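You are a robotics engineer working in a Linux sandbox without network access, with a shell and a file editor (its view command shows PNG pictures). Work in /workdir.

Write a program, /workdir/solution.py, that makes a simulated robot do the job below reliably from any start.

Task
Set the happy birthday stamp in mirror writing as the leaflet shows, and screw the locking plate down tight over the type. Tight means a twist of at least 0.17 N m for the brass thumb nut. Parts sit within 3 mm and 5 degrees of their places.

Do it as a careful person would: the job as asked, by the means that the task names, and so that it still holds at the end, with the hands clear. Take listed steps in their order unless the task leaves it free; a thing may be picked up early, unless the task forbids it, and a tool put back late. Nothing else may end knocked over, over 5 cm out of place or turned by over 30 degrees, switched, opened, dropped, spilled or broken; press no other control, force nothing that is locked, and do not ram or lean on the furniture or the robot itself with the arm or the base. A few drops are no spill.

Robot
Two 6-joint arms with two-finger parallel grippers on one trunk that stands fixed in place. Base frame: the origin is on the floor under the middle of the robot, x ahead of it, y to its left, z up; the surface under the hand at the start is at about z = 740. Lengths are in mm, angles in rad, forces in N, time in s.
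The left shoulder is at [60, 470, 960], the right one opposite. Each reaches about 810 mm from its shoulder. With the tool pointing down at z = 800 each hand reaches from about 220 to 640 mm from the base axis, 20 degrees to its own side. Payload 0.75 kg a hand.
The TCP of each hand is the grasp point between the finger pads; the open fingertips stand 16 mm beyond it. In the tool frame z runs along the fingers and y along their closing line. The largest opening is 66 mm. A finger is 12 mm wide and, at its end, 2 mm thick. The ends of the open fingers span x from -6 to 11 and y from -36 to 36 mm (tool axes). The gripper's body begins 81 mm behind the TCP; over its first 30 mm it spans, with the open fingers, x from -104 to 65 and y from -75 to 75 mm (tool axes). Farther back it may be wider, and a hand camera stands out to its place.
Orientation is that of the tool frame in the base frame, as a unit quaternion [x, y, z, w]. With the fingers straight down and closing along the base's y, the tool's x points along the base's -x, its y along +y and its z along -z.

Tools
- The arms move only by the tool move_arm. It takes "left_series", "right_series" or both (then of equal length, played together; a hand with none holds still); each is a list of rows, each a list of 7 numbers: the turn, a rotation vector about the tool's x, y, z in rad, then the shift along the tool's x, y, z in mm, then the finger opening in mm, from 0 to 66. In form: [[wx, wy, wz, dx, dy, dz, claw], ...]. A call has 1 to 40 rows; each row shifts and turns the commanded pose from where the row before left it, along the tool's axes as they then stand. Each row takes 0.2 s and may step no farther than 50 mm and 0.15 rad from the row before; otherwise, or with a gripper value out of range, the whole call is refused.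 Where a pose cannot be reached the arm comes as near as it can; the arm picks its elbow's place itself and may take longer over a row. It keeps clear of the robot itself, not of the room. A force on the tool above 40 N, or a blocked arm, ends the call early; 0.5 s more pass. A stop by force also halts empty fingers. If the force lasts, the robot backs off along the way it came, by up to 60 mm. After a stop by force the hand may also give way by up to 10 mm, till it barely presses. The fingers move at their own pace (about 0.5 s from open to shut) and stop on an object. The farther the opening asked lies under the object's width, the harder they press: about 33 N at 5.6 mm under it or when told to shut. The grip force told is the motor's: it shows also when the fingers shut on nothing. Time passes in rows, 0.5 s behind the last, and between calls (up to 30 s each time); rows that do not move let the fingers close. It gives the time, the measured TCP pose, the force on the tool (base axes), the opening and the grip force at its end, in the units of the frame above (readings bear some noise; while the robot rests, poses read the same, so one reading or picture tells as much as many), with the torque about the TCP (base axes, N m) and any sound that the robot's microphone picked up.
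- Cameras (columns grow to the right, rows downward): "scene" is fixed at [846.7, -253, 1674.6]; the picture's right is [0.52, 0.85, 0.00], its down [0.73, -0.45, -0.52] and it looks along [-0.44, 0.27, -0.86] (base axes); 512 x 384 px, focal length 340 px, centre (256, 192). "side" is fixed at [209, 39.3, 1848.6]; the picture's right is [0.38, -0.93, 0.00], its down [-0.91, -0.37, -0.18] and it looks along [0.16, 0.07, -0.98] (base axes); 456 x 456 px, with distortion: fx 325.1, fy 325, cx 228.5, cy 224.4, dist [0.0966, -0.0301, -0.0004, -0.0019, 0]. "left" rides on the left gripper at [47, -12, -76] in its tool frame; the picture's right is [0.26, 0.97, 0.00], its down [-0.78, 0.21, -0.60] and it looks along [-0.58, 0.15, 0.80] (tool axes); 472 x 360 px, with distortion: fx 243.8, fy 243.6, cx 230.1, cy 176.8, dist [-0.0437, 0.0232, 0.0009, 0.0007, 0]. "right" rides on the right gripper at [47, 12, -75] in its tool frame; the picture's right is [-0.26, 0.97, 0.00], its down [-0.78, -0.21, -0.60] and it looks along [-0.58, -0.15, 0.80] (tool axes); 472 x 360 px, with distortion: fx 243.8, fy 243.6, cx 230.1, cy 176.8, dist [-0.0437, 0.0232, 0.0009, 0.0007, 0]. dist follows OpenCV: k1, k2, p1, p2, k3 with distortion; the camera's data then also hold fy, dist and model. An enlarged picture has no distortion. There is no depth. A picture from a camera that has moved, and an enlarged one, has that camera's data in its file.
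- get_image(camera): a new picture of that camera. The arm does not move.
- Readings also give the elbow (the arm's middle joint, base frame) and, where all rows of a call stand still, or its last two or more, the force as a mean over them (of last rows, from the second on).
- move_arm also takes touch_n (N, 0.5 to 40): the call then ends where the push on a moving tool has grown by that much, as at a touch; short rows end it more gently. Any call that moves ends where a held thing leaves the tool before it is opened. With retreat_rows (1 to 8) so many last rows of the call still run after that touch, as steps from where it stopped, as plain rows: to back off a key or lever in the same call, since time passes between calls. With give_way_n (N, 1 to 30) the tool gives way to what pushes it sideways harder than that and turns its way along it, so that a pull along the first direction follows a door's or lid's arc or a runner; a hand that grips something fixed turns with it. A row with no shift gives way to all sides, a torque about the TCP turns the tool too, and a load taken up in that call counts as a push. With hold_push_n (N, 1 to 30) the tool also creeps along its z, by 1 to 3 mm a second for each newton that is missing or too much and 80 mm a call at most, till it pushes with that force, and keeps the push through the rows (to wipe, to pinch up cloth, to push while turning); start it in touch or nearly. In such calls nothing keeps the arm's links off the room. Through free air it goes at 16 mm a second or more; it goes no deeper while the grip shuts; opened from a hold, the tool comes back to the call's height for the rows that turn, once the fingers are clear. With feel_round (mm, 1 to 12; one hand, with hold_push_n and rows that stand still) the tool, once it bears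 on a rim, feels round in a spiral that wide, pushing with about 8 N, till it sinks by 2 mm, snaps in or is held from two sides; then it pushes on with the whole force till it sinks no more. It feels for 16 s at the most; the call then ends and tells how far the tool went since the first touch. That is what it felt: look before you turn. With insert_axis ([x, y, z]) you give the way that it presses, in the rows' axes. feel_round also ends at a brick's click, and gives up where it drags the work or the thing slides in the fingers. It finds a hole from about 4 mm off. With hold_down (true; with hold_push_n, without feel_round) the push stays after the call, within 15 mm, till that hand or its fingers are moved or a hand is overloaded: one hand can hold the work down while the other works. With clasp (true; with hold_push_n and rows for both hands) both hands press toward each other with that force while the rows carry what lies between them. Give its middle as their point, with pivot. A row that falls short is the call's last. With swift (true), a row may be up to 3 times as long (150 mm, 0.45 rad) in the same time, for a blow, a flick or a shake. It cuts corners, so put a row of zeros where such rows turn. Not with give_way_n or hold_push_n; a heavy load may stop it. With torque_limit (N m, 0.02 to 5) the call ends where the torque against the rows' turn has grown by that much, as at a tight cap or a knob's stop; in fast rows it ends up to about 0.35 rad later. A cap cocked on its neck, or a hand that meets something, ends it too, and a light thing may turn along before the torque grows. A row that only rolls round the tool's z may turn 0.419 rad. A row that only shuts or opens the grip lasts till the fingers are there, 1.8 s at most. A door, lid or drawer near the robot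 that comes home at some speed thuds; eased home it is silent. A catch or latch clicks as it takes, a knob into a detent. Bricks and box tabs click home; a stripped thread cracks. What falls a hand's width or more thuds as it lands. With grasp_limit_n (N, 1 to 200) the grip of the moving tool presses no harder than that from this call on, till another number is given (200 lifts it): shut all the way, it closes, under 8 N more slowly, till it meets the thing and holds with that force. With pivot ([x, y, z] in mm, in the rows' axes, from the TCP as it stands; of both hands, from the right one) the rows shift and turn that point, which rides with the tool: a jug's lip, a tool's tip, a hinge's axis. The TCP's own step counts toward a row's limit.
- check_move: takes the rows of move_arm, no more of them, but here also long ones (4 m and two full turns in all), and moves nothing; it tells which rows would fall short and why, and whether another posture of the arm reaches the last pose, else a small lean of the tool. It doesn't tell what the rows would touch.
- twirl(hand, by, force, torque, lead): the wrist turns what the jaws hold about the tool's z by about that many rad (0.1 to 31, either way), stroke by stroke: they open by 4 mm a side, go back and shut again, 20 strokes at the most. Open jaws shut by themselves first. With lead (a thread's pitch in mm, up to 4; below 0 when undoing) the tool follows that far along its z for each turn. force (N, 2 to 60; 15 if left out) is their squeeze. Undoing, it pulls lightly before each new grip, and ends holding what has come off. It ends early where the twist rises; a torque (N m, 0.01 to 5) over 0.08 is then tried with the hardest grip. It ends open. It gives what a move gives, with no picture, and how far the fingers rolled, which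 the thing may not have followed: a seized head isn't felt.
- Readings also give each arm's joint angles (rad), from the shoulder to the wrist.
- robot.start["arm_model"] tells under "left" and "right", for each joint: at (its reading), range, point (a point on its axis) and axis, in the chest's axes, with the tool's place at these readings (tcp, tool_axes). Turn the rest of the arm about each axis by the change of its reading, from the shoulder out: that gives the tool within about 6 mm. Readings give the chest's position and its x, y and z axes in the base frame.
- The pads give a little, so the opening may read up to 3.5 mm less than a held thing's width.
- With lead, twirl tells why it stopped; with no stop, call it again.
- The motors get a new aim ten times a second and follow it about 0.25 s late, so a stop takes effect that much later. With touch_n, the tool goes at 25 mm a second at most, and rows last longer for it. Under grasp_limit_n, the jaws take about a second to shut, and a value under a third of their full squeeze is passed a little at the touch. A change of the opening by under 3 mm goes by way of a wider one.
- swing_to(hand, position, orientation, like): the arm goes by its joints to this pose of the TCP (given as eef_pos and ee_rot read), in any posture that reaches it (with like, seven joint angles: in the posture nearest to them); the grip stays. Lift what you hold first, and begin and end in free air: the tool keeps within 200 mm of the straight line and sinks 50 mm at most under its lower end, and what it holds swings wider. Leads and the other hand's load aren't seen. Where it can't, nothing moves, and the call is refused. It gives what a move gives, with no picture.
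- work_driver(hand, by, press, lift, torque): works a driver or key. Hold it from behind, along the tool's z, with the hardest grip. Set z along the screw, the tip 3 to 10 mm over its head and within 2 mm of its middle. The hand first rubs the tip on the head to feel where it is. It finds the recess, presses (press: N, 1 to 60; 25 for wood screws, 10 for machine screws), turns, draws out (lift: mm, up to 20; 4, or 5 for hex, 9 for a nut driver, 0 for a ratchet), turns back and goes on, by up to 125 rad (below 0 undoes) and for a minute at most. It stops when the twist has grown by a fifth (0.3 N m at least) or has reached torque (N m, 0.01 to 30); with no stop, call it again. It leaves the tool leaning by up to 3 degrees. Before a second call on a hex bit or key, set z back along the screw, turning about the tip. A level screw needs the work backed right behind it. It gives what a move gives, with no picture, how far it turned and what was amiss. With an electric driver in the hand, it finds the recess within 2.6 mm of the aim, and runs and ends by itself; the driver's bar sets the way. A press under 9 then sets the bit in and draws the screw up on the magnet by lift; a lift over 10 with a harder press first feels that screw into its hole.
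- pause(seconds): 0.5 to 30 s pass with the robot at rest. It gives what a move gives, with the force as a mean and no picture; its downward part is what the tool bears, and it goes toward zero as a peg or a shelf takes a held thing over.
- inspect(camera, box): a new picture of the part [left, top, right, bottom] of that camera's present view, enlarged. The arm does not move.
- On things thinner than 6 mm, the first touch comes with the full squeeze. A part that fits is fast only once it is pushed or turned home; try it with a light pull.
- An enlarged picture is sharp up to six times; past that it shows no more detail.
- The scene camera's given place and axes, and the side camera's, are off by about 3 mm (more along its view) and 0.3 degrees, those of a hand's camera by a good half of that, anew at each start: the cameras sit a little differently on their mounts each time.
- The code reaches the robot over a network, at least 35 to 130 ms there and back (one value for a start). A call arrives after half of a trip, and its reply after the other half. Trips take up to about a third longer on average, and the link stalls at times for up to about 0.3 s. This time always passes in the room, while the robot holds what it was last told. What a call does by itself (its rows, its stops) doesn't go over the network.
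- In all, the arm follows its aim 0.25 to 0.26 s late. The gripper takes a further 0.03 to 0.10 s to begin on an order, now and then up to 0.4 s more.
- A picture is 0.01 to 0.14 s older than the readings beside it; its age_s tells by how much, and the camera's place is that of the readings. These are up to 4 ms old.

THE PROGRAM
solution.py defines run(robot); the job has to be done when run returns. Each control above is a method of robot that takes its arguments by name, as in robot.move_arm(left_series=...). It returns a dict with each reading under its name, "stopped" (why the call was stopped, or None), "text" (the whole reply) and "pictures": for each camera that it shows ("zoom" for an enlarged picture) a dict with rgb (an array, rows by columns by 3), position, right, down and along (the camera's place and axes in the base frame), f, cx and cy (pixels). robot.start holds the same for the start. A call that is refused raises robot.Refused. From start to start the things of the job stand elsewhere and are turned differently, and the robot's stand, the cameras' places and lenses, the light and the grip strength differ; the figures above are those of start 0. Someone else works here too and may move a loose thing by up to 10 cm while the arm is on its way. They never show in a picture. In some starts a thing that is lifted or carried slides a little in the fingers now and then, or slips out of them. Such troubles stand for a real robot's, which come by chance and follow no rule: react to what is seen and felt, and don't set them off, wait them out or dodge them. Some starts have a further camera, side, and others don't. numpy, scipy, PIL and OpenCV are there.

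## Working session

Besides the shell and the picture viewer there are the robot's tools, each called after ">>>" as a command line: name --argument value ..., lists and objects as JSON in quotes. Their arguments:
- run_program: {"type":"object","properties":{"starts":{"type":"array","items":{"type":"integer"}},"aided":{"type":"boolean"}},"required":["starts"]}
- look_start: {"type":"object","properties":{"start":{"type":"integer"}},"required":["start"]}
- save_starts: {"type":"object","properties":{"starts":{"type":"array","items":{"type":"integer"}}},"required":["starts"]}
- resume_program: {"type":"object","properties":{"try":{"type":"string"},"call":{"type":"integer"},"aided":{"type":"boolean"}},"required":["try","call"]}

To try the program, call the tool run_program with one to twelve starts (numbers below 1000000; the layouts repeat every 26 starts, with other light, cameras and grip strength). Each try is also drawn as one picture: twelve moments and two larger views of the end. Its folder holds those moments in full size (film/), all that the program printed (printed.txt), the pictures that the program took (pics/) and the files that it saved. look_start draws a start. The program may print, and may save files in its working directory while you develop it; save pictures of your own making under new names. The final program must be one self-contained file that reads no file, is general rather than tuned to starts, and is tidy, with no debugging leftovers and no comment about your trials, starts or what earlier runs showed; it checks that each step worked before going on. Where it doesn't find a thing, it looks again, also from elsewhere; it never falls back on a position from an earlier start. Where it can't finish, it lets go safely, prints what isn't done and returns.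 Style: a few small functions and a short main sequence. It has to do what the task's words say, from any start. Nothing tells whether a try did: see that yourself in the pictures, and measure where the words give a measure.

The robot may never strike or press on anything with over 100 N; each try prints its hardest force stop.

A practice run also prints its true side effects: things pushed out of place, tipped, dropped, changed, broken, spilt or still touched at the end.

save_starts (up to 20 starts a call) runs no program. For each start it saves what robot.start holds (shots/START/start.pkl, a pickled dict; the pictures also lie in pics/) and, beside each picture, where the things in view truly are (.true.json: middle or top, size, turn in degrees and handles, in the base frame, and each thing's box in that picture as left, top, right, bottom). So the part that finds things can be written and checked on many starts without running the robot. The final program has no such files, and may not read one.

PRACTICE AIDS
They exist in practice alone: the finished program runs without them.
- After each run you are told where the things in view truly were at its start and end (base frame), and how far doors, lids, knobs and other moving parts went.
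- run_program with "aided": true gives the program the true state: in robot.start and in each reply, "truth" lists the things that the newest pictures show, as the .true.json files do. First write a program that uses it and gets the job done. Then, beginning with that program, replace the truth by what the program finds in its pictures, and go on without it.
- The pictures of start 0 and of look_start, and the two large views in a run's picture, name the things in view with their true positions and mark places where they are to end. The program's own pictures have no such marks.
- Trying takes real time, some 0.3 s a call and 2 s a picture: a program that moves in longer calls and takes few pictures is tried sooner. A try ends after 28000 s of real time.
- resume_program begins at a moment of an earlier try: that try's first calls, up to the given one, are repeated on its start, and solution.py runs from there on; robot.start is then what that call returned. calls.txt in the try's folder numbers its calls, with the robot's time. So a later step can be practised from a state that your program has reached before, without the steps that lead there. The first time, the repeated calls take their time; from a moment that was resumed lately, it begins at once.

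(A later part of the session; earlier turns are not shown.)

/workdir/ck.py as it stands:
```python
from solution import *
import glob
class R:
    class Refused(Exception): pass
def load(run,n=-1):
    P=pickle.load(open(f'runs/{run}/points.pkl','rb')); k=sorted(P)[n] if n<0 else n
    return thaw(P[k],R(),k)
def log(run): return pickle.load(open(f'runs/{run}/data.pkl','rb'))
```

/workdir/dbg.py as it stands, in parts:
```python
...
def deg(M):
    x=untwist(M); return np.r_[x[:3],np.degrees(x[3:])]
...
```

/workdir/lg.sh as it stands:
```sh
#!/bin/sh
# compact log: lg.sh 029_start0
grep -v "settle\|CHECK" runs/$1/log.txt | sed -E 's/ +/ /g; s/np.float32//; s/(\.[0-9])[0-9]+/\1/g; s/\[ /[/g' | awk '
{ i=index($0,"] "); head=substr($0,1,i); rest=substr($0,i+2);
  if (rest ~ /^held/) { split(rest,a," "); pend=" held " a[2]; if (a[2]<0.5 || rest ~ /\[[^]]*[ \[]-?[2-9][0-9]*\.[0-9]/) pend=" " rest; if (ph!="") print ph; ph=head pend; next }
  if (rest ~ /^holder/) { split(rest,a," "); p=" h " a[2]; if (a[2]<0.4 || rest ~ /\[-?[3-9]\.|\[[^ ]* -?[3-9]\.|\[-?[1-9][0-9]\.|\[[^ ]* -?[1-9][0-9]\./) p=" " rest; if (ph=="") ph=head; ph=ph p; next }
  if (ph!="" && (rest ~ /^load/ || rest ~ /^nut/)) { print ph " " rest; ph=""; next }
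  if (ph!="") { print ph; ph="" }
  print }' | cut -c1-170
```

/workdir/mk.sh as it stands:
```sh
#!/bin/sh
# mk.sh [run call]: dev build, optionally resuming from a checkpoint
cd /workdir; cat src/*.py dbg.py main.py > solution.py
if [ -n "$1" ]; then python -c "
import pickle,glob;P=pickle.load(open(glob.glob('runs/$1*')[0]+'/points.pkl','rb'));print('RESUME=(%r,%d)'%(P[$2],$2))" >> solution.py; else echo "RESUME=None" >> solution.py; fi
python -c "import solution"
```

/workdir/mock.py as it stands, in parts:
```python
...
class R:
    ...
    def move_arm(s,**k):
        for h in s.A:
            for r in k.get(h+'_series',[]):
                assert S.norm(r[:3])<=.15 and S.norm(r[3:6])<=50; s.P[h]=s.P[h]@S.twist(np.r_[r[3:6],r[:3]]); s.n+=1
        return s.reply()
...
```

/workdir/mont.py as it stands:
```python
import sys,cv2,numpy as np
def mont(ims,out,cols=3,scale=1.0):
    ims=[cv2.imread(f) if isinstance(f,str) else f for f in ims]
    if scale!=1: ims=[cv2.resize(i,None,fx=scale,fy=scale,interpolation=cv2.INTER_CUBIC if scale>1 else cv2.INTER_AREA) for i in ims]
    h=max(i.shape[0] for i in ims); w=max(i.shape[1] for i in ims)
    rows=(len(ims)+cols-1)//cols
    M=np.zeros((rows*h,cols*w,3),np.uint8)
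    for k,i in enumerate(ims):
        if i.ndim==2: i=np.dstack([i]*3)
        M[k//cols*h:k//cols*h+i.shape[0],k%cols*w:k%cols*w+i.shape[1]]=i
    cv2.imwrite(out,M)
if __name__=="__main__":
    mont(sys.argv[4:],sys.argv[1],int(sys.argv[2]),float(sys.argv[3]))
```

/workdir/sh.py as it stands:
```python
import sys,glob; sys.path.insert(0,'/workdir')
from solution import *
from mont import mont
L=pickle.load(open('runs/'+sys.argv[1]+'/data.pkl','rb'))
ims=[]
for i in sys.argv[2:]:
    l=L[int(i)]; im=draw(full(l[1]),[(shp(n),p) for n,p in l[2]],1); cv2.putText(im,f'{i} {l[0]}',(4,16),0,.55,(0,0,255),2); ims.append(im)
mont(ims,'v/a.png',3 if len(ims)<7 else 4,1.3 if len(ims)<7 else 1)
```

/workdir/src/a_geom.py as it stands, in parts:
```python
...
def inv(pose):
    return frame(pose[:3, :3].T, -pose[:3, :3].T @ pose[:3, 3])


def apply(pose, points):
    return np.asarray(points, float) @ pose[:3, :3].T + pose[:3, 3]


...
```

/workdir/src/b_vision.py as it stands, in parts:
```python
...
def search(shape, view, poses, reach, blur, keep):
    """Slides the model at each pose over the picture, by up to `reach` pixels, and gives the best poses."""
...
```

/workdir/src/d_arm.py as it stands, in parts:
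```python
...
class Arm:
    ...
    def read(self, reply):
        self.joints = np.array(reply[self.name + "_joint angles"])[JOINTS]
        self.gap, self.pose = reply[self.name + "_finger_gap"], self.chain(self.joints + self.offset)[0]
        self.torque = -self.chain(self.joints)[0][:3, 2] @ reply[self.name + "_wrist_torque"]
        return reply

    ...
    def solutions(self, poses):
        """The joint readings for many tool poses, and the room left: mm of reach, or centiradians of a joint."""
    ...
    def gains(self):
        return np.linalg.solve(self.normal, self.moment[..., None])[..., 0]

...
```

```bash
cd /workdir && ./lg.sh 041_start2 | awk '/^\[17[4-9] |^\[18[0-9] |^\[199|^\[200|^\[21[0-3]/' | cut -c1-170; python sh.py 041_start2 186 187 188 189 198 199 200 207
```

```text
[174 t970 c492] h 0.6
[175 t970 c492] SET plate 0.7 [1.6 0.7 -0.1 -0.6 -0.1 0.1] 0 None
[175 t970 c492] plan nut [292. -99. 745.] right 0.0 True tilt 0.3 160
[176 t980 c495] hover 0.7 [-0.7 -0.5 0.6 0.8 1.2 -0.2]
[176 t985 c500] held 0.6
[177 t989 c502] held 0.6 h 0.6 load [-3.0 -2.4 24.2 -0.6 0.7 -0.1]
[178 t992 c504] held 0.6 h 0.6 load [0.8 -0.6 1.4 -0.3 -0. 0.0]
[179 t997 c506] held 0.6 h 0.5 load [-1.1 0.1 -6.3 -0.2 -0.0 0.0]
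[180 t1003 c509] h 0.6 nut 0.6 [111. 0.6 30.1 -0.4 -0.1 0.4] [-1.3 1.4 21.1]
[181 t1010 c511] stroke 2.7 23.8 0.0
[181 t1013 c513] h 0.6 nut 0.6 [110.8 -0.2 28.6 -0.4 -0.3 -0.0] [-1.4 0.1 23.7]
[182 t1015 c515] h 0.5 nut 0.6 [110.9 0.5 29.1 -0.5 -0.1 0.1] [0.2 0.2 22.8]
[183 t1017 c517] h 0.6 nut 0.6 [110.8 -0.1 28.3 -0.4 -0.2 -0.2] [-0.2 0.3 17.9]
[184 t1025 c519] stroke 2.7 23.9 0.0
[184 t1029 c521] h 0.5 nut 0.6 [111.0 0.5 28.0 -0.3 0.0 0.0] [0.2 -3.0 16.7]
[185 t1035 c523] stroke 2.7 24.0 0.0
[185 t1039 c525] h 0.6 nut 0.6 [111.0 0.6 27.3 -0.3 -0. 0.5] [-0.1 1.1 18.6]
[186 t1046 c527] stroke 2.7 24.0 0.0
[186 t1050 c529] h 0.6 nut 0.6 [111.4 0.7 26.1 -0.3 -0.0 0.3] [-0.7 0.8 18.3]
[187 t1058 c531] stroke 2.7 23.8 0.0
[187 t1062 c533] h 0.5 nut 0.5 [111.2 0.7 25.3 -0.5 -0.1 0.1] [-0.1 0.4 19.1]
[188 t1078 c535] stroke 2.7 23.9 0.0
[188 t1081 c537] h 0.5 nut 0.6 [111.0 0.3 23.7 -0.3 -0.3 -0.8] [1.0 -4.2 19.3 ]
[189 t1097 c539] stroke 2.7 0.1 0.0
[189 t1101 c541] holder 0.1 [7.8 -2.8 0.0 0.0 0.0 3.5] nut 0.1 [112.9 0.4 24.6 -0.1 -0.0 0. ] [0.1 2.5 19.4]
[199 t1164 c571] has nut 0.7 [111.2 -0.8 27.7 ]
[199 t1170 c573] h 0.6 h 0.5 nut 0.7 [110.7 -0.5 25.2 -0.0 -0.4 -0.1] [0.1 -0.7 18.4]
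[200 t1176 c577] stud right 23.3 2.3 121
[200 t1180 c579] holder 0.2 [-4.6 -12.1 0.0 0.0 0.1 8.7] nut 0.0 [111.5 0.7 26.0 -0.3 -0.0 -0. ] [-1.1 0.2 17.6]
[210 t1297 c640] stud right 23.6 2.6 120
[210 t1301 c642] holder 0.5 [3.8 -2.7 0.4 -0.1 0.1 0.7] nut 0.5 [110.4 0.2 24.0 0.6 0.3 -0.7] [-4.8 -1.1 18.6]
[211 t1306 c646] h 0.5 nut 0.5 [110.1 0.6 24.5 -0.1 -0.1 0.2] [-0.1 -0.2 18.3]
[212 t1322 c648] stopped stopped in row 39 (right hand): the torque grew by the amount asked; the commanded pose is now the measured one
[212 t1324 c650] stroke 2.4 23.8 -0.0
[212 t1328 c652] h 0.5 nut 0.6 [109.9 -1.0 23.3 -0.3 -0.2 -0.9] [0.1 2.9 18.5]
[213 t1338 c654] stopped stopped in row 23 (right hand): the torque grew by the amount asked; the commanded pose is now the measured one
[213 t1339 c656] stroke 0.3 23.8 -0.0
[213 t1342 c658] plan nut [492. 231. 755.] left 0.0 True tilt 0.3 100
```

View /workdir/v/a.png

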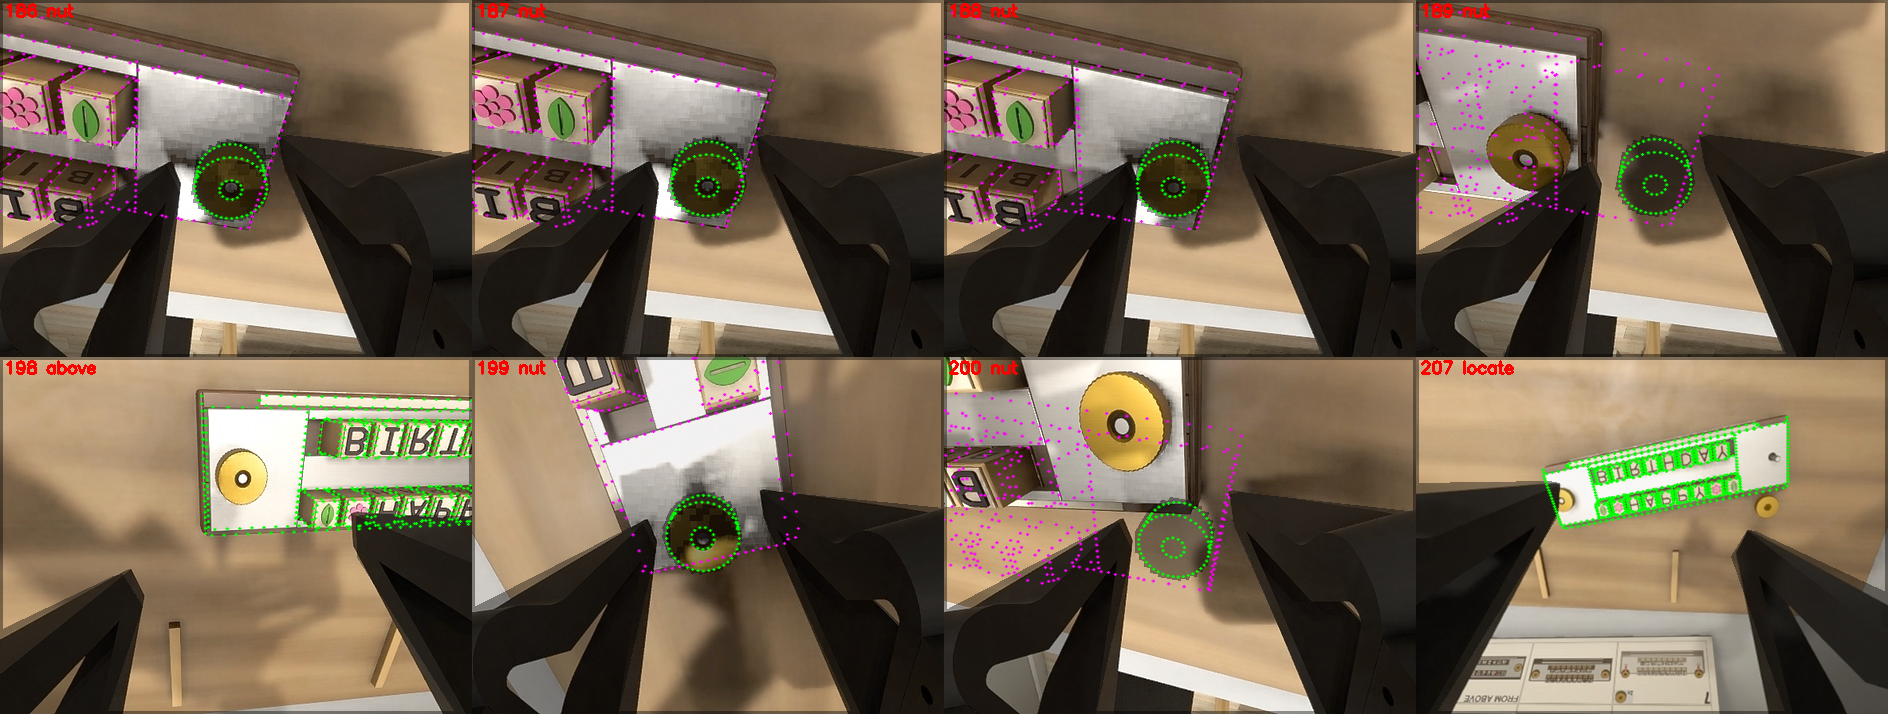

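```bash
cd /workdir; cat > an78.py <<'EOF'
import glob,re
import numpy as np
for r in sorted(glob.glob('runs/039_*')+glob.glob('runs/04*')):
    T=open(r+'/log.txt').read().split('\n'); out=[]; prev=None; offs=[]
    for l in T:
        m=re.search(r'\] +nut (\S+) \[(.*?)\] \[(.*?)\]',l)
        if m and prev in('stroke','stud','load'):
            v=np.array(m[3].split(),float); offs.append(f"{prev[0:3] if prev!='stroke' else ''}{np.hypot(*v[:2]):.0f}"+('?' if float(m[1])<.3 else '')); prev=None
        m=re.search(r'\] +(stroke|stud|load|twist) (.*)',l)
        if m:
            prev=m[1]
            if prev=='stroke' and float(m[2].split()[1])<22.5: offs.append('GAP'+m[2].split()[1])
    print(r[5:],' '.join(offs))
EOF
python an78.py; for s in 20 22 23 24 25 104 68 61 69 55; do echo == $s; grep -E "twist|probe" runs/041_start$s/log.txt | awk '{ if ($4=="twist") printf "%s%s:%.1f/%.1f%s ", substr($5,1,1),$6,$7-$8,$9,($11=="True"?"!":""); else {$1=$2=$3=$4=""; printf "%s", $0}} END {print ""}' | cut -c1-600; done
```

```text
039_start14 loa1 2 1 0 0 0 1 1 loa1 3 1 0 1 1 stu1
039_start2 loa2 2 0 1 0 7 3 1 loa2 3 0 1 1 0 0 stu12
039_start27 
039_start29 loa2 1 1 1 1 0 1 3 loa15 1 2 1 1 1 1 1 stu1
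039_start36 loa2 1 2 1 3 1 3 loa1 2 2 2 2 2 2 stu4
039_start37 loa2 1 0 1 1 1 0 2 loa2 2 0 2 1 2 1 stu3
039_start38 loa1 5 1 loa1 3 0 1 1 1 0 2 stu2
039_start39 
039_start41 loa1 1 1 3 1 2 2 1 loa1 2 2 2 2 0 2 stu3
039_start43 loa2 0 2 2 1 0 1 1 loa0 1 0 1 2 1 3 stu4
039_start44 loa1 1 1 1 1 1 1 0 0 loa1 2 1 1 1 0 stu4
039_start5 loa2 2 1 0 1 1 1 1 3 loa2 2 1 3 1 1 stu1
040_start18 loa1 2 3 4 2 1 1 1 loa1 1 0 1 1 1 1 stu3
040_start2 loa3 1 2 1 1 1 1 5 loa1 1 1 0 1 1 2 stu12 stu8? stu6? stu9?
040_start27 loa0 1 1 1 1 0 2 3 loa2 2 1 2 1 2 2 stu9
040_start30 loa1 1 1 1 0 0 1 1 loa2 1 2 0 1 1 3 stu1
040_start32 loa2 3 2 1 2 1 2 3 loa2 3 1 2 1 1 2 stu3
040_start33 loa1 1 2 3 1 3 1 0 1 loa2 2 2 1 1 1 stu2
040_start34 loa1 1 1 1 1 1 2 1 loa1 1 1 1 1 2 stu1
040_start39 loa1 1 1 1 2 2 0 1 loa1 4 1 1 1 2 stu2
040_start41 loa2 1 1 1 2 0 0 0 loa3 2 2 1 1 1 stu5
040_start45 loa2 1 3 1 0 1 1 1 3 loa2 1 2 0 0 0 2 stu4
040_start55 
040_start62 loa1 4 1 0 1 3 1 2 loa3 1 1 1 1 2 1 stu3
041_start104 loa1 2 1 1 1 1 1 1 loa2 2 1 2 1 0 1 stu1 stu1
041_start2 loa2 1 3 1 1 0 4 GAP0.10 3? stu1? stu1 stu5 3 loa2 1 1 0 1 1 0 stu3 stu4
041_start20 loa1 3 6 1 1 1 1 2 1 loa1 1 1 1 1 0 1 1 stu2 stu1
041_start21 
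041_start22 loa3 1 1 1 1 2 1 1 loa3 4 2 2 2 1 2 stu1 stu1
041_start23 loa2 2 1 1 0 2 1 1 loa1 1 1 3 0 1 2 stu1 stu1
041_start24 loa2 3 1 1 1 1 2 1 loa2 1 1 1 1 1 0 stu1 stu1
041_start25 loa1 2 2 1 0 0 0 1 loa2 2 1 0 0 1 3 1 stu1 stu0
041_start55 loa2 1 2 1 2 1 4 1 loa1 2 1 1 1 0 1 1 stu2 stu1
041_start61 loa1 1 1 1 1 2 2 2 loa2 4 1 0 2 1 0 0 stu2 stu0
041_start68 loa2 1 1 2 0 0 1 1 loa3 3 1 1 1 1 2 stu2 stu0
041_start69 loa2 2 2 2 1 2 7 stu2 1 loa2 1 1 1 1 3 2 2 stu1 stu2
== 20
r0:-0.1/0.1! l0:0.0/1.3 l1:0.1/1.3 l2:-0.4/1.3 l3:0.4/0.8! r0:-0.4/0.1! l0:0.3/0.1! r0:-0.3/0.1! l0:0.2/0.2!     right [25, 24, 25, 28, 28, 37, 41]    left [24, 21, 21, 17, 17, 20, 22]
== 22
r0:0.0/1.3 r1:0.0/1.3 r2:0.0/1.3 r3:0.0/1.3 r4:0.0/1.1! l0:-0.1/0.1! r0:0.0/0.1! l0:0.0/0.1! r0:-0.1/0.1!     right [16, 18, 15, 19, 25, 26, 33]    left [27, 30, 40, 39, 38, 37, 37]
== 23
r0:0.5/0.1! l0:0.0/1.3 l1:0.0/1.3 l2:0.0/1.3 l3:0.0/0.3! r0:0.9/0.1! l0:0.0/0.1! r0:0.7/0.1! l0:0.1/0.1!     right [19, 19, 22, 21, 32, 32, 28]    left [17, 18, 19, 24, 28, 30, 26]
== 24
r0:0.3/0.1! l0:0.0/1.3 l1:0.0/1.3 l2:0.0/1.3 l3:0.0/0.8! r0:0.0/0.1! l0:0.0/0.2! r0:-0.1/0.1! l0:0.1/0.2!     right [25, 21, 27, 27, 34, 39, 37]    left [18, 25, 17, 22, 23, 22, 20]
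== 25
r0:0.9/0.6! l0:0.0/1.3 l1:0.5/1.3 l2:0.6/1.3 l3:0.4/0.4! r0:2.9/0.9! l0:0.6/0.7! r0:2.7/0.8! l0:0.8/0.7! r0:1.2/0.7! l0:0.6/1.0!     right [19, 14, 17, 17, 16, 15, 16]    left [18, 18, 8, 12, 11, 15, 13]
== 104
r0:0.0/0.3! l0:0.0/1.3 l1:0.0/1.3 l2:0.0/1.3 l3:0.3/0.5! r0:0.0/0.3! l0:0.3/0.3! r0:0.0/0.3! l0:0.4/0.5!     right [26, 27, 20, 26, 22, 21, 21]    left [22, 25, 30, 27, 28, 30, 33]
== 68
r0:0.3/0.1! l0:0.0/1.3 l1:0.0/1.3 l2:-0.2/1.3 l3:0.0/0.9! r0:0.4/0.1! l0:0.0/0.9! r0:0.4/0.2! l0:0.0/0.1! r0:0.2/0.2!     right [21, 26, 20, 22, 26, 36, 36]    left [20, 18, 8, 27, 26, 27, 36]
== 61
r0:0.0/1.3 r1:0.0/1.3 r2:-0.1/1.3! l0:0.1/0.2! r0:0.5/0.6! l0:0.1/0.2! r0:0.4/0.3! l0:-0.2/1.3 l1:0.1/0.3! r0:0.4/0.4! l0:23.6/0.9! r0:0.1/0.8! l0:0.0/0.3! r0:-0.1/0.1!     right [20, 28, 29, 18, 28, 16, 26]    left [24, 27, 20, 19, 14, 15, 14]
== 69
r0:1.8/0.8! l0:0.3/1.3 l1:-0.1/1.3 l2:0.0/1.3 l3:0.6/1.2! r0:2.5/0.8! l0:0.4/1.3 l1:1.8/1.3 l2:-0.1/1.3 l3:2.0/1.3 l4:0.2/1.3 l5:1.6/1.3 l6:1.5/1.3 l7:-0.2/1.3 l8:0.0/1.3 l9:1.8/0.7! r0:3.7/0.8! l0:0.0/1.3 l1:0.0/1.3 l2:2.2/0.8! r0:3.3/0.9! l0:2.3/0.8! r0:2.5/0.8! l0:2.7/0.8! r0:1.0/0.7! l0:2.2/1.0!     right [18, 16, 15, 11, 14, 13, 19]    left [20, 17, 28, 19, 20, 21, 18]
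== 55
r0:0.0/0.0! l0:0.0/1.3 l1:0.0/1.3 l2:0.0/0.5! r0:0.1/0.0! l0:0.0/0.4! r0:0.0/0.1! l0:0.2/0.1!     right [31, 30, 34, 35, 31, 28, 29]    left [15, 16, 19, 23, 28, 30, 32]
```

```bash
cd /workdir && cat > an79.py <<'EOF'
from ck import *
import sys
for run,ids in (('041_start2',list(range(179,191))+[199,200,209,210,211,212]),):
    L=log(run); b=load(run); a=b.arms[0]
    print(a.offset*1e3); print(a.gains().T*1e3); print(deg(inv(a.nominal_mount)@a.mount))
    for i in ids:
        l=L[i]
        if l[0]=='nut':
            T=l[1]['pose']@inv(a.mount); H=l[2][1][1]
            print(i,apply(T,12*Z),'tilt',np.degrees(T[:2,2]),a.solutions(T[None])[0][0],'nut',l[2][0][1][:3,3])
EOF
python an79.py; grep -E "^\[(199|200|209|210) " runs/041_start2/log.txt | cut -c1-150; grep -h stroke runs/041_start{2,25,69,55,22}/log.txt | awk '{printf "%s ", $7}'
```

```text
[-16.51 -11.9   10.2   74.2  -31.22 -50.04]
[[ 0.    9.65 11.28 36.04 23.74 -0.  ]
 [ 3.93  8.59  7.8   1.82  2.64  5.64]]
[-1.57 -0.48 -1.22  0.12  0.03  0.03]
180 [451.7  -63.23 786.92] tilt [-0.03  0.15] [ 0.82  0.96  0.92 -0.07  1.3  -2.74] nut [451.16 -65.08 777.79]
181 [451.95 -63.38 787.8 ] tilt [ 0.13 -0.24] [ 0.82  0.96  0.91 -0.08  1.31 -2.73] nut [450.69 -64.16 776.07]
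182 [450.34 -63.3  787.8 ] tilt [-0.31 -0.22] [ 0.82  0.96  0.91 -0.07  1.31 -2.75] nut [450.61 -63.46 776.98]
183 [450.29 -63.35 782.14] tilt [-0.34 -0.26] [ 0.82  0.97  0.91 -0.07  1.3  -2.75] nut [450.25 -63.82 776.2 ]
184 [450.16 -65.92 780.73] tilt [-0.62 -0.55] [ 0.82  0.97  0.92 -0.07  1.3  -2.74] nut [449.04 -63.08 775.99]
185 [449.54 -61.67 781.61] tilt [-0.86  0.31] [ 0.82  0.97  0.91 -0.06  1.3  -2.74] nut [449.82 -62.78 774.94]
186 [449.21 -60.4  780.47] tilt [-0.66  0.51] [ 0.82  0.97  0.91 -0.06  1.29 -2.74] nut [448.8  -61.42 774.13]
187 [448.77 -60.85 780.48] tilt [-0.86  0.31] [ 0.82  0.97  0.91 -0.06  1.3  -2.73] nut [448.76 -61.24 773.33]
188 [450.57 -63.63 778.76] tilt [-0.82  0.2 ] [ 0.82  0.97  0.92 -0.06  1.29 -2.74] nut [449.58 -59.37 771.49]
189 [448.6  -59.12 779.97] tilt [-1.2   1.13] [ 0.82  0.97  0.91 -0.04  1.29 -2.74] nut [449.71 -61.19 772.46]
190 [447.77 -61.92 788.06] tilt [-0.34 -0.27] [ 0.83  0.95  0.92 -0.07  1.31 -2.73] nut [446.3  -62.56 773.62]
199 [451.11 -16.11 779.39] tilt [-0.49 10.13] [0.83 1.01 0.84 0.06 1.2  2.32] nut [450.31 -14.85 773.03]
200 [452.65 -15.94 779.5 ] tilt [-0.4  10.73] [ 0.83  1.01  0.85  0.07  1.18 -2.74] nut [451.7  -15.58 773.84]
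209 [408.76  -6.44 778.75] tilt [0.47 0.18] [ 0.94  1.04  0.78 -0.08  1.35  2.65] nut [409.51  -5.69 771.95]
210 [412.78  -7.63 778.78] tilt [0.93 0.34] [ 0.94  1.04  0.78 -0.08  1.34 -2.74] nut [408.21  -9.24 772.01]
211 [408.79  -9.17 779.  ] tilt [0.14 0.29] [ 0.94  1.03  0.8  -0.07  1.34 -2.75] nut [408.55  -8.96 772.69]
212 [407.51  -8.09 778.13] tilt [0.57 0.32] [ 0.94  1.03  0.81 -0.08  1.33 -2.73] nut [409.34 -10.45 771.58]
[199 t1164 c571] has nut 0.78 [111.22  -0.8   27.7 ]
[199 t1170 c573]   holder 0.62 [ 0.4  -1.71 -1.35 -0.    0.2   0.87]
[199 t1173 c574]   settle [ 0.35 -0.57 -0.52]
[199 t1173 c575]   holder 0.59 [-0.92 -0.77  0.12 -0.06  0.18  0.17]
[200 t1173 c575]   nut 0.70 [110.75  -0.58  25.28  -0.04  -0.47  -0.16] [ 0.16 -0.73 18.49]
[200 t1176 c577]   stud right 23.30 2.32 121
[200 t1180 c579]   holder 0.23 [ -4.61 -12.14   0.01   0.05   0.11   8.73]
[209 t1284 c633] has nut 0.78 [112.37  -0.54  28.92]
[209 t1290 c635]   holder 0.64 [ 2.59  0.87 -0.02  0.14  0.22 -0.21]
[209 t1293 c636]   settle [ 1.8  -0.69 -1.27]
[209 t1294 c638]   holder 0.59 [-0.16  0.41  0.29 -0.03  0.44 -0.2 ]
[210 t1294 c638]   nut 0.59 [110.59  -0.12  24.5   -0.11   0.88   0.21] [ 0.8   0.63 18.81]
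[210 t1297 c640]   stud right 23.60 2.65 120
[210 t1301 c642]   holder 0.55 [ 3.81 -2.71  0.47 -0.14  0.14  0.76]
0.07 0.06 0.03 0.07 0.08 0.06 0.06 -0.03 -0.02 0.02 0.06 0.02 0.06 0.10 0.01 0.07 0.01 0.03 0.04 0.05 0.06 0.10 0.01 0.03 0.04 0.07 0.05 0.10 0.01 -0.01 0.07 0.05 0.02 0.05 0.06 0.06 0.02 0.03 0.00 0.03 0.07 0.03 0.10 0.03 0.00 0.06 0.04 0.04 0.05 0.10 0.05 0.06 -0.04 0.07 0.04 0.08 0.04 0.03 -0.05 -0.00 0.03 0.05 0.07 0.05 0.07 0.09 0.09 -0.01 0.08 0.06 0.03 0.06 -0.01 0.05 
```

```bash
cd /workdir && cat > solution.py <<'EOF'
def run(robot):
    rows=[[0,0,0,0,0,0,0]]*4
    r=robot.move_arm(left_series=rows,right_series=rows)
    print(r['left_grip_force'],r['right_grip_force'],r['left_finger_gap'])
    r=robot.move_arm(left_series=rows,right_series=rows,grasp_limit_n=200)
    print(r['left_grip_force'],r['right_grip_force'],r['left_finger_gap'])
EOF
```

```text
(no output)
```

>>> run_program --starts '[2,25,69,55,22]' --aided true

```text
start 2: the program ran to its end; ended at 3 s after 2 calls; force stops 0; side effects: none; picture: runs/042_start2/film.png
truly, at the start (base frame, mm): greeting stamp holder middle [460.0, 35.0, 768.0], turned -90.0 degrees; leaf type middle [347.0, 275.0, 766.0], turned 169.0 degrees; flower type middle [546.0, 333.0, 766.0], turned -41.0 degrees; letter h type middle [339.0, 211.0, 766.0], turned -34.0 degrees; letter a type middle [391.0, 453.0, 757.0], turned -160.0 degrees; letter p type middle [556.0, -269.0, 766.0], turned 146.0 degrees; letter p type middle [337.0, 92.0, 766.0], turned 82.0 degrees; letter y type middle [344.0, -194.0, 766.0], turned 56.0 degrees; flower type middle [518.0, -32.0, 766.0], turned 13.0 degrees; leaf type middle [511.0, 433.0, 757.0], turned -103.0 degrees; letter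 b type middle [413.0, -317.0, 757.0], turned -73.0 degrees; letter i type middle [536.0, 26.0, 766.0], turned 105.0 degrees; letter r type middle [607.0, 284.0, 766.0], turned 25.0 degrees; letter t type middle [303.0, -45.0, 757.0], turned 55.0 degrees; letter h type middle [548.0, -170.0, 766.0], turned -23.0 degrees; letter d type middle [390.0, 166.0, 766.0], turned -65.0 degrees
truly, at the end (base frame, mm): greeting stamp holder middle [460.0, 35.0, 768.0], turned -90.0 degrees; leaf type middle [347.0, 275.0, 766.0], turned 169.0 degrees; flower type middle [546.0, 333.0, 766.0], turned -41.0 degrees; letter h type middle [339.0, 211.0, 766.0], turned -34.0 degrees; letter a type middle [391.0, 453.0, 757.0], turned -160.0 degrees; letter p type middle [556.0, -269.0, 766.0], turned 146.0 degrees; letter p type middle [337.0, 92.0, 766.0], turned 82.0 degrees; letter y type middle [344.0, -194.0, 766.0], turned 56.0 degrees; flower type middle [518.0, -32.0, 766.0], turned 13.0 degrees; leaf type middle [511.0, 433.0, 757.0], turned -103.0 degrees; letter b type middle [413.0, -317.0, 757.0], turned -73.0 degrees; letter i type middle [536.0, 26.0, 766.0], turned 105.0 degrees; letter r type middle [607.0, 284.0, 766.0], turned 25.0 degrees; letter t type middle [303.0, -45.0, 757.0], turned 55.0 degrees; letter h type middle [548.0, -170.0, 766.0], turned -23.0 degrees; letter d type middle [390.0, 166.0, 766.0], turned -65.0 degrees
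18.0 16.1 0.1
18.6 15.9 0.1

start 25: the program ran to its end; ended at 3 s after 2 calls; force stops 0; side effects: none; picture: runs/042_start25/film.png
truly, at the start (base frame, mm): greeting stamp holder middle [460.0, 35.0, 768.0], turned -90.0 degrees; leaf type middle [355.0, -9.0, 766.0], turned 56.0 degrees; flower type middle [583.0, 327.0, 766.0], turned -88.0 degrees; letter h type middle [359.0, 462.0, 757.0], turned 21.0 degrees; letter a type middle [526.0, 116.0, 766.0], turned -34.0 degrees; letter p type middle [476.0, -344.0, 757.0], turned 34.0 degrees; letter p type middle [341.0, 316.0, 766.0], turned -126.0 degrees; letter y type middle [508.0, -248.0, 766.0], turned -175.0 degrees; flower type middle [304.0, 108.0, 747.0], turned -144.0 degrees; leaf type middle [374.0, 264.0, 766.0], turned -7.0 degrees; letter b type middle [447.0, -396.0, 757.0], turned -11.0 degrees; letter i type middle [308.0, -105.0, 757.0], turned 166.0 degrees; letter r type middle [430.0, 364.0, 766.0], turned -67.0 degrees; letter t type middle [551.0, -280.0, 766.0], turned 93.0 degrees; letter h type middle [478.0, -196.0, 766.0], turned 27.0 degrees; letter d type middle [493.0, 387.0, 757.0], turned -84.0 degrees
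truly, at the end (base frame, mm): greeting stamp holder middle [460.0, 35.0, 768.0], turned -90.0 degrees; leaf type middle [355.0, -9.0, 766.0], turned 56.0 degrees; flower type middle [583.0, 327.0, 766.0], turned -88.0 degrees; letter h type middle [359.0, 462.0, 757.0], turned 21.0 degrees; letter a type middle [526.0, 116.0, 766.0], turned -34.0 degrees; letter p type middle [476.0, -344.0, 757.0], turned 34.0 degrees; letter p type middle [341.0, 316.0, 766.0], turned -126.0 degrees; letter y type middle [508.0, -248.0, 766.0], turned -175.0 degrees; flower type middle [304.0, 108.0, 747.0], turned -144.0 degrees; leaf type middle [374.0, 264.0, 766.0], turned -7.0 degrees; letter b type middle [447.0, -396.0, 757.0], turned -11.0 degrees; letter i type middle [308.0, -105.0, 757.0], turned 166.0 degrees; letter r type middle [430.0, 364.0, 766.0], turned -67.0 degrees; letter t type middle [551.0, -280.0, 766.0], turned 93.0 degrees; letter h type middle [478.0, -196.0, 766.0], turned 27.0 degrees; letter d type middle [493.0, 387.0, 757.0], turned -84.0 degrees
20.1 19.9 0.0
19.0 19.7 0.0

start 69: the program ran to its end; ended at 3 s after 2 calls; force stops 0; side effects: none; picture: runs/042_start69/film.png
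truly, at the start (base frame, mm): greeting stamp holder middle [460.0, 85.0, 768.0], turned -90.0 degrees; leaf type middle [383.0, 463.0, 757.0], turned 117.0 degrees; flower type middle [344.0, 128.0, 766.0], turned -31.0 degrees; letter h type middle [305.0, 244.0, 747.0], turned -123.0 degrees; letter a type middle [635.0, 457.0, 757.0], turned -132.0 degrees; letter p type middle [387.0, 185.0, 766.0], turned 120.0 degrees; letter p type middle [342.0, 56.0, 766.0], turned 95.0 degrees; letter y type middle [393.0, 15.0, 766.0], turned 16.0 degrees; flower type middle [367.0, 347.0, 766.0], turned -88.0 degrees; leaf type middle [513.0, 495.0, 757.0], turned -175.0 degrees; letter b type middle [418.0, -66.0, 766.0], turned 88.0 degrees; letter i type middle [299.0, -144.0, 757.0], turned 78.0 degrees; letter r type middle [336.0, 294.0, 766.0], turned -168.0 degrees; letter t type middle [294.0, 78.0, 757.0], turned -173.0 degrees; letter h type middle [549.0, -322.0, 757.0], turned -92.0 degrees; letter d type middle [470.0, 460.0, 757.0], turned -69.0 degrees
truly, at the end (base frame, mm): greeting stamp holder middle [460.0, 85.0, 768.0], turned -90.0 degrees; leaf type middle [383.0, 463.0, 757.0], turned 117.0 degrees; flower type middle [344.0, 128.0, 766.0], turned -31.0 degrees; letter h type middle [305.0, 244.0, 747.0], turned -123.0 degrees; letter a type middle [635.0, 457.0, 757.0], turned -132.0 degrees; letter p type middle [387.0, 185.0, 766.0], turned 120.0 degrees; letter p type middle [342.0, 56.0, 766.0], turned 95.0 degrees; letter y type middle [393.0, 15.0, 766.0], turned 16.0 degrees; flower type middle [367.0, 347.0, 766.0], turned -88.0 degrees; leaf type middle [513.0, 495.0, 757.0], turned -175.0 degrees; letter b type middle [418.0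, -66.0, 766.0], turned 88.0 degrees; letter i type middle [299.0, -144.0, 757.0], turned 78.0 degrees; letter r type middle [336.0, 294.0, 766.0], turned -168.0 degrees; letter t type middle [294.0, 78.0, 757.0], turned -173.0 degrees; letter h type middle [549.0, -322.0, 757.0], turned -92.0 degrees; letter d type middle [470.0, 460.0, 757.0], turned -69.0 degrees
17.3 17.1 0.2
17.3 17.3 0.2

start 55: the program ran to its end; ended at 3 s after 2 calls; force stops 0; side effects: none; picture: runs/042_start55/film.png
truly, at the start (base frame, mm): greeting stamp holder middle [460.0, 35.0, 768.0], turned -90.0 degrees; leaf type middle [552.0, 221.0, 766.0], turned 177.0 degrees; flower type middle [546.0, 335.0, 766.0], turned -180.0 degrees; letter h type middle [376.0, 148.0, 766.0], turned -53.0 degrees; letter a type middle [360.0, 435.0, 757.0], turned 30.0 degrees; letter p type middle [502.0, -206.0, 766.0], turned -110.0 degrees; letter p type middle [304.0, 186.0, 757.0], turned -25.0 degrees; letter y type middle [470.0, -297.0, 766.0], turned -168.0 degrees; flower type middle [642.0, 289.0, 766.0], turned -138.0 degrees; leaf type middle [365.0, 30.0, 766.0], turned -25.0 degrees; letter b type middle [299.0, -228.0, 757.0], turned -51.0 degrees; letter i type middle [434.0, -162.0, 766.0], turned -40.0 degrees; letter r type middle [559.0, 283.0, 766.0], turned 61.0 degrees; letter t type middle [518.0, -250.0, 766.0], turned 24.0 degrees; letter h type middle [403.0, -345.0, 757.0], turned -26.0 degrees; letter d type middle [478.0, 214.0, 766.0], turned -9.0 degrees
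truly, at the end (base frame, mm): greeting stamp holder middle [460.0, 35.0, 768.0], turned -90.0 degrees; leaf type middle [552.0, 221.0, 766.0], turned 177.0 degrees; flower type middle [546.0, 335.0, 766.0], turned -180.0 degrees; letter h type middle [376.0, 148.0, 766.0], turned -53.0 degrees; letter a type middle [360.0, 435.0, 757.0], turned 30.0 degrees; letter p type middle [502.0, -206.0, 766.0], turned -110.0 degrees; letter p type middle [304.0, 186.0, 757.0], turned -25.0 degrees; letter y type middle [470.0, -297.0, 766.0], turned -168.0 degrees; flower type middle [642.0, 289.0, 766.0], turned -138.0 degrees; leaf type middle [365.0, 30.0, 766.0], turned -25.0 degrees; letter b type middle [299.0, -228.0, 757.0], turned -51.0 degrees; letter i type middle [434.0, -162.0, 766.0], turned -40.0 degrees; letter r type middle [559.0, 283.0, 766.0], turned 61.0 degrees; letter t type middle [518.0, -250.0, 766.0], turned 24.0 degrees; letter h type middle [403.0, -345.0, 757.0], turned -26.0 degrees; letter d type middle [478.0, 214.0, 766.0], turned -9.0 degrees
25.6 26.1 0.1
26.0 25.8 0.1

start 22: the program ran to its end; ended at 3 s after 2 calls; force stops 0; side effects: none; picture: runs/042_start22/film.png
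truly, at the start (base frame, mm): greeting stamp holder middle [410.0, 19.0, 768.0], turned 68.0 degrees; leaf type middle [581.0, 260.0, 766.0], turned 76.0 degrees; flower type middle [462.0, 369.0, 766.0], turned -172.0 degrees; letter h type middle [301.0, 66.0, 757.0], turned 47.0 degrees; letter a type middle [558.0, 295.0, 766.0], turned 93.0 degrees; letter p type middle [297.0, 106.0, 757.0], turned 162.0 degrees; letter p type middle [606.0, 315.0, 766.0], turned -130.0 degrees; letter y type middle [606.0, -212.0, 766.0], turned -12.0 degrees; flower type middle [383.0, 410.0, 757.0], turned -173.0 degrees; leaf type middle [354.0, 181.0, 766.0], turned 138.0 degrees; letter b type middle [529.0, -52.0, 766.0], turned -127.0 degrees; letter i type middle [340.0, -166.0, 766.0], turned 145.0 degrees; letter r type middle [380.0, 364.0, 766.0], turned 63.0 degrees; letter t type middle [368.0, -368.0, 757.0], turned 169.0 degrees; letter h type middle [510.0, -213.0, 766.0], turned 121.0 degrees; letter d type middle [386.0, 458.0, 757.0], turned -34.0 degrees
truly, at the end (base frame, mm): greeting stamp holder middle [410.0, 19.0, 768.0], turned 68.0 degrees; leaf type middle [581.0, 260.0, 766.0], turned 76.0 degrees; flower type middle [462.0, 369.0, 766.0], turned -172.0 degrees; letter h type middle [301.0, 66.0, 757.0], turned 47.0 degrees; letter a type middle [558.0, 295.0, 766.0], turned 93.0 degrees; letter p type middle [297.0, 106.0, 757.0], turned 162.0 degrees; letter p type middle [606.0, 315.0, 766.0], turned -130.0 degrees; letter y type middle [606.0, -212.0, 766.0], turned -12.0 degrees; flower type middle [383.0, 410.0, 757.0], turned -173.0 degrees; leaf type middle [354.0, 181.0, 766.0], turned 138.0 degrees; letter b type middle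 [529.0, -52.0, 766.0], turned -127.0 degrees; letter i type middle [340.0, -166.0, 766.0], turned 145.0 degrees; letter r type middle [380.0, 364.0, 766.0], turned 63.0 degrees; letter t type middle [368.0, -368.0, 757.0], turned 169.0 degrees; letter h type middle [510.0, -213.0, 766.0], turned 121.0 degrees; letter d type middle [386.0, 458.0, 757.0], turned -34.0 degrees
25.3 24.9 0.0
25.5 25.1 0.0
```

```bash
cd /workdir; ./mk.sh; wc -l src/*.py dbg.py main.py solution.py; cat main.py dbg.py
```

```text
    59 src/a_geom.py
   267 src/b_vision.py
    62 src/c_things.py
   208 src/d_arm.py
    99 src/e_calib.py
    89 src/f_find.py
   265 src/g_world.py
   161 src/h_plan.py
   450 src/i_skills.py
   272 src/j_main.py
    62 dbg.py
    15 main.py
  2010 solution.py
  4019 total
@dev
def run(robot):
    import traceback
    bench,reasons=Bench(robot),[]
    while len(reasons)<3 and len(set(reasons))==len(reasons):
        try:
            work(bench)
            print("DONE")
            return
        except GaveUp as why:
            say("GAVEUP",why); print("GAVEUP",why); reasons.append(str(why))
        except Exception as why:
            say("GAVEUP",traceback.format_exc()); print(TEXT[-1][-260:]); reasons.append(str(why))
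        finally:
            withdraw(bench)


import pickle, time
np.set_printoptions(precision=2,suppress=True,linewidth=200)
def draw(view,items,s=1):
    im=cv2.resize((255*(view.rgb[...,::-1]/255.)**.75*(.6+.4*view.open[...,None])).astype("u1"),None,fx=s,fy=s,interpolation=cv2.INTER_CUBIC)
    for (shape,pose),col in zip(items,[(0,255,0),(255,0,255),(255,255,0)]*20):
        if pose is None: continue
        for u in shape.seen(view,pose)[1]:
            if abs(u).max()<3000: cv2.circle(im,tuple(int(x) for x in np.round(((u+.5)*s-.5)*8)),7,col,-1,cv2.LINE_AA,3)
    return im
def deg(M):
    x=untwist(M); return np.r_[x[:3],np.degrees(x[3:])]
def lite(v): return dict(jpg=cv2.imencode('.jpg',v.rgb,[cv2.IMWRITE_JPEG_QUALITY,97])[1],f=v.focal,cx=v.centre[0],cy=v.centre[1],pose=v.pose,png=cv2.imencode('.png',v.open)[1],blocks=list(v.blocks))
def full(d):
    if 'jpg' in d: d=dict(d,rgb=cv2.imdecode(d['jpg'],1),open=cv2.imdecode(d['png'],0))
    v=View(d,d['pose']); v.open=d['open'].copy(); v.blocks=list(d.get('blocks',[])); return v
LOG=[]; STATE={}; TEXT=[]
SHAPES=dict(TYPE=TYPE,NUT=NUT,HOLDER=HOLDER,PLATE=PLATE,WORK_BOARD=WORK_BOARD,LEAFLET=LEAFLET); SNAME={v:k for k,v in SHAPES.items()}
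def note(tag,view,items,*more):
    LOG.append((tag,lite(view),[(SNAME.get(s) or (s.points.astype('f4'),s.ways.astype('f2'),s.signed,s.boxes),p) for s,p in items],*more))
def say(*a):
    TEXT.append(f"[{len(LOG)} t{STATE.get('t',0):.0f} c{STATE.get('n',0)}] "+" ".join(f"{x:.2f}" if isinstance(x,(float,np.floating)) else str(x) for x in a))
class Spy:
    def __init__(s,r): s.r=r; s.start=r.start; s.Refused=r.Refused
    def __getattr__(s,n):
        def f(**k):
            STATE['n']=STATE.get('n',0)+1; x=getattr(s.r,n)(**k); STATE['t']=x.get('t',STATE.get('t',0)); STATE['last']=x
            odd=[l for l in x['text'].split('\n') if l.split(':')[0] not in x and 'icture' not in l and 'pics' not in l]
            if odd: say('TEXT',n,' | '.join(odd)[:400])
            return x
        return f
POINTS={}
def checkpoint(b):
    th=lambda T:[dict(vars(t),shape=SNAME[t.shape]) for t in T]
    d=dict(vars(b),robot=None,stamp=None,arms=[dict(vars(a),robot=None,partner=None,lens=dict(a.lens,rgb=a.lens['rgb'].shape)) for a in b.arms],things=th(b.things),placed=th(b.placed),load=b.load and (b.arms.index(b.load[0]),th(b.load[1:])))
    POINTS[STATE['n']]=pickle.dumps(d); say("CHECKPOINT",STATE['n'])
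def thaw(blob,robot,n):
    d=pickle.loads(blob); STATE['n']=n
    def obj(c,x): o=c.__new__(c); vars(o).update(x); return o
    th=lambda T:[obj(Thing,dict(dict(tries=0),**dict(t,shape=SHAPES[t['shape']]))) for t in T]
    b=obj(Bench,dict(d,robot=robot,things=th(d['things']),placed=th(d['placed']),arms=[obj(Arm,dict(a,robot=robot,lens=dict(a['lens'],rgb=np.zeros(a['lens']['rgb'],'u1')))) for a in d['arms']]))
    b.stamp=stamp_with([p for p in b.placed if p.shape is not NUT]); b.lost=d.get("lost",b.holder[:3,3]); b.known=d.get("known",0); b.doubts=d.get("doubts",[]); b.failures=d.get("failures",[])
    b.arms[1].partner,b.arms[0].partner=b.arms
    if b.load: b.load=(b.arms[b.load[0]],th(b.load[1])[0])
    return b
def dev(f):
    def run(robot):
        import traceback
        try: f(Spy(robot))
        except Exception: TEXT.append(traceback.format_exc()); print(TEXT[-1][-260:])
        open('log.txt','w').write("\n".join(TEXT)+"\n"); pickle.dump(LOG,open('data.pkl','wb')); pickle.dump(POINTS,open('points.pkl','wb')); print("cpu",round(time.process_time()),"t",STATE.get('t'))
    return run
def shp(n):
    if isinstance(n,str): return SHAPES[n]
    o=Shape.__new__(Shape); o.outline=np.zeros(0,int); o.points,o.ways,o.signed,o.boxes=n[0].astype(float),n[1].astype(float),n[2],n[3]; o.corners=np.concatenate([corners_of(b) for b in o.boxes]); o.middle=(o.corners.min(0)+o.corners.max(0))/2; return o
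def probe(bench,starts):
    for arm,x in studs(bench):
        arm.roll(starts[arm],0.4,40); centre_on_nut(bench,arm,x,NUT_SEAT); arm.grip(0); T=[]
        for k in range(7):
            arm.roll(arm.rolled()+0.03,0.06,0); T.append(round(arm.torque*100))
        say("  probe",arm.name,T)
```

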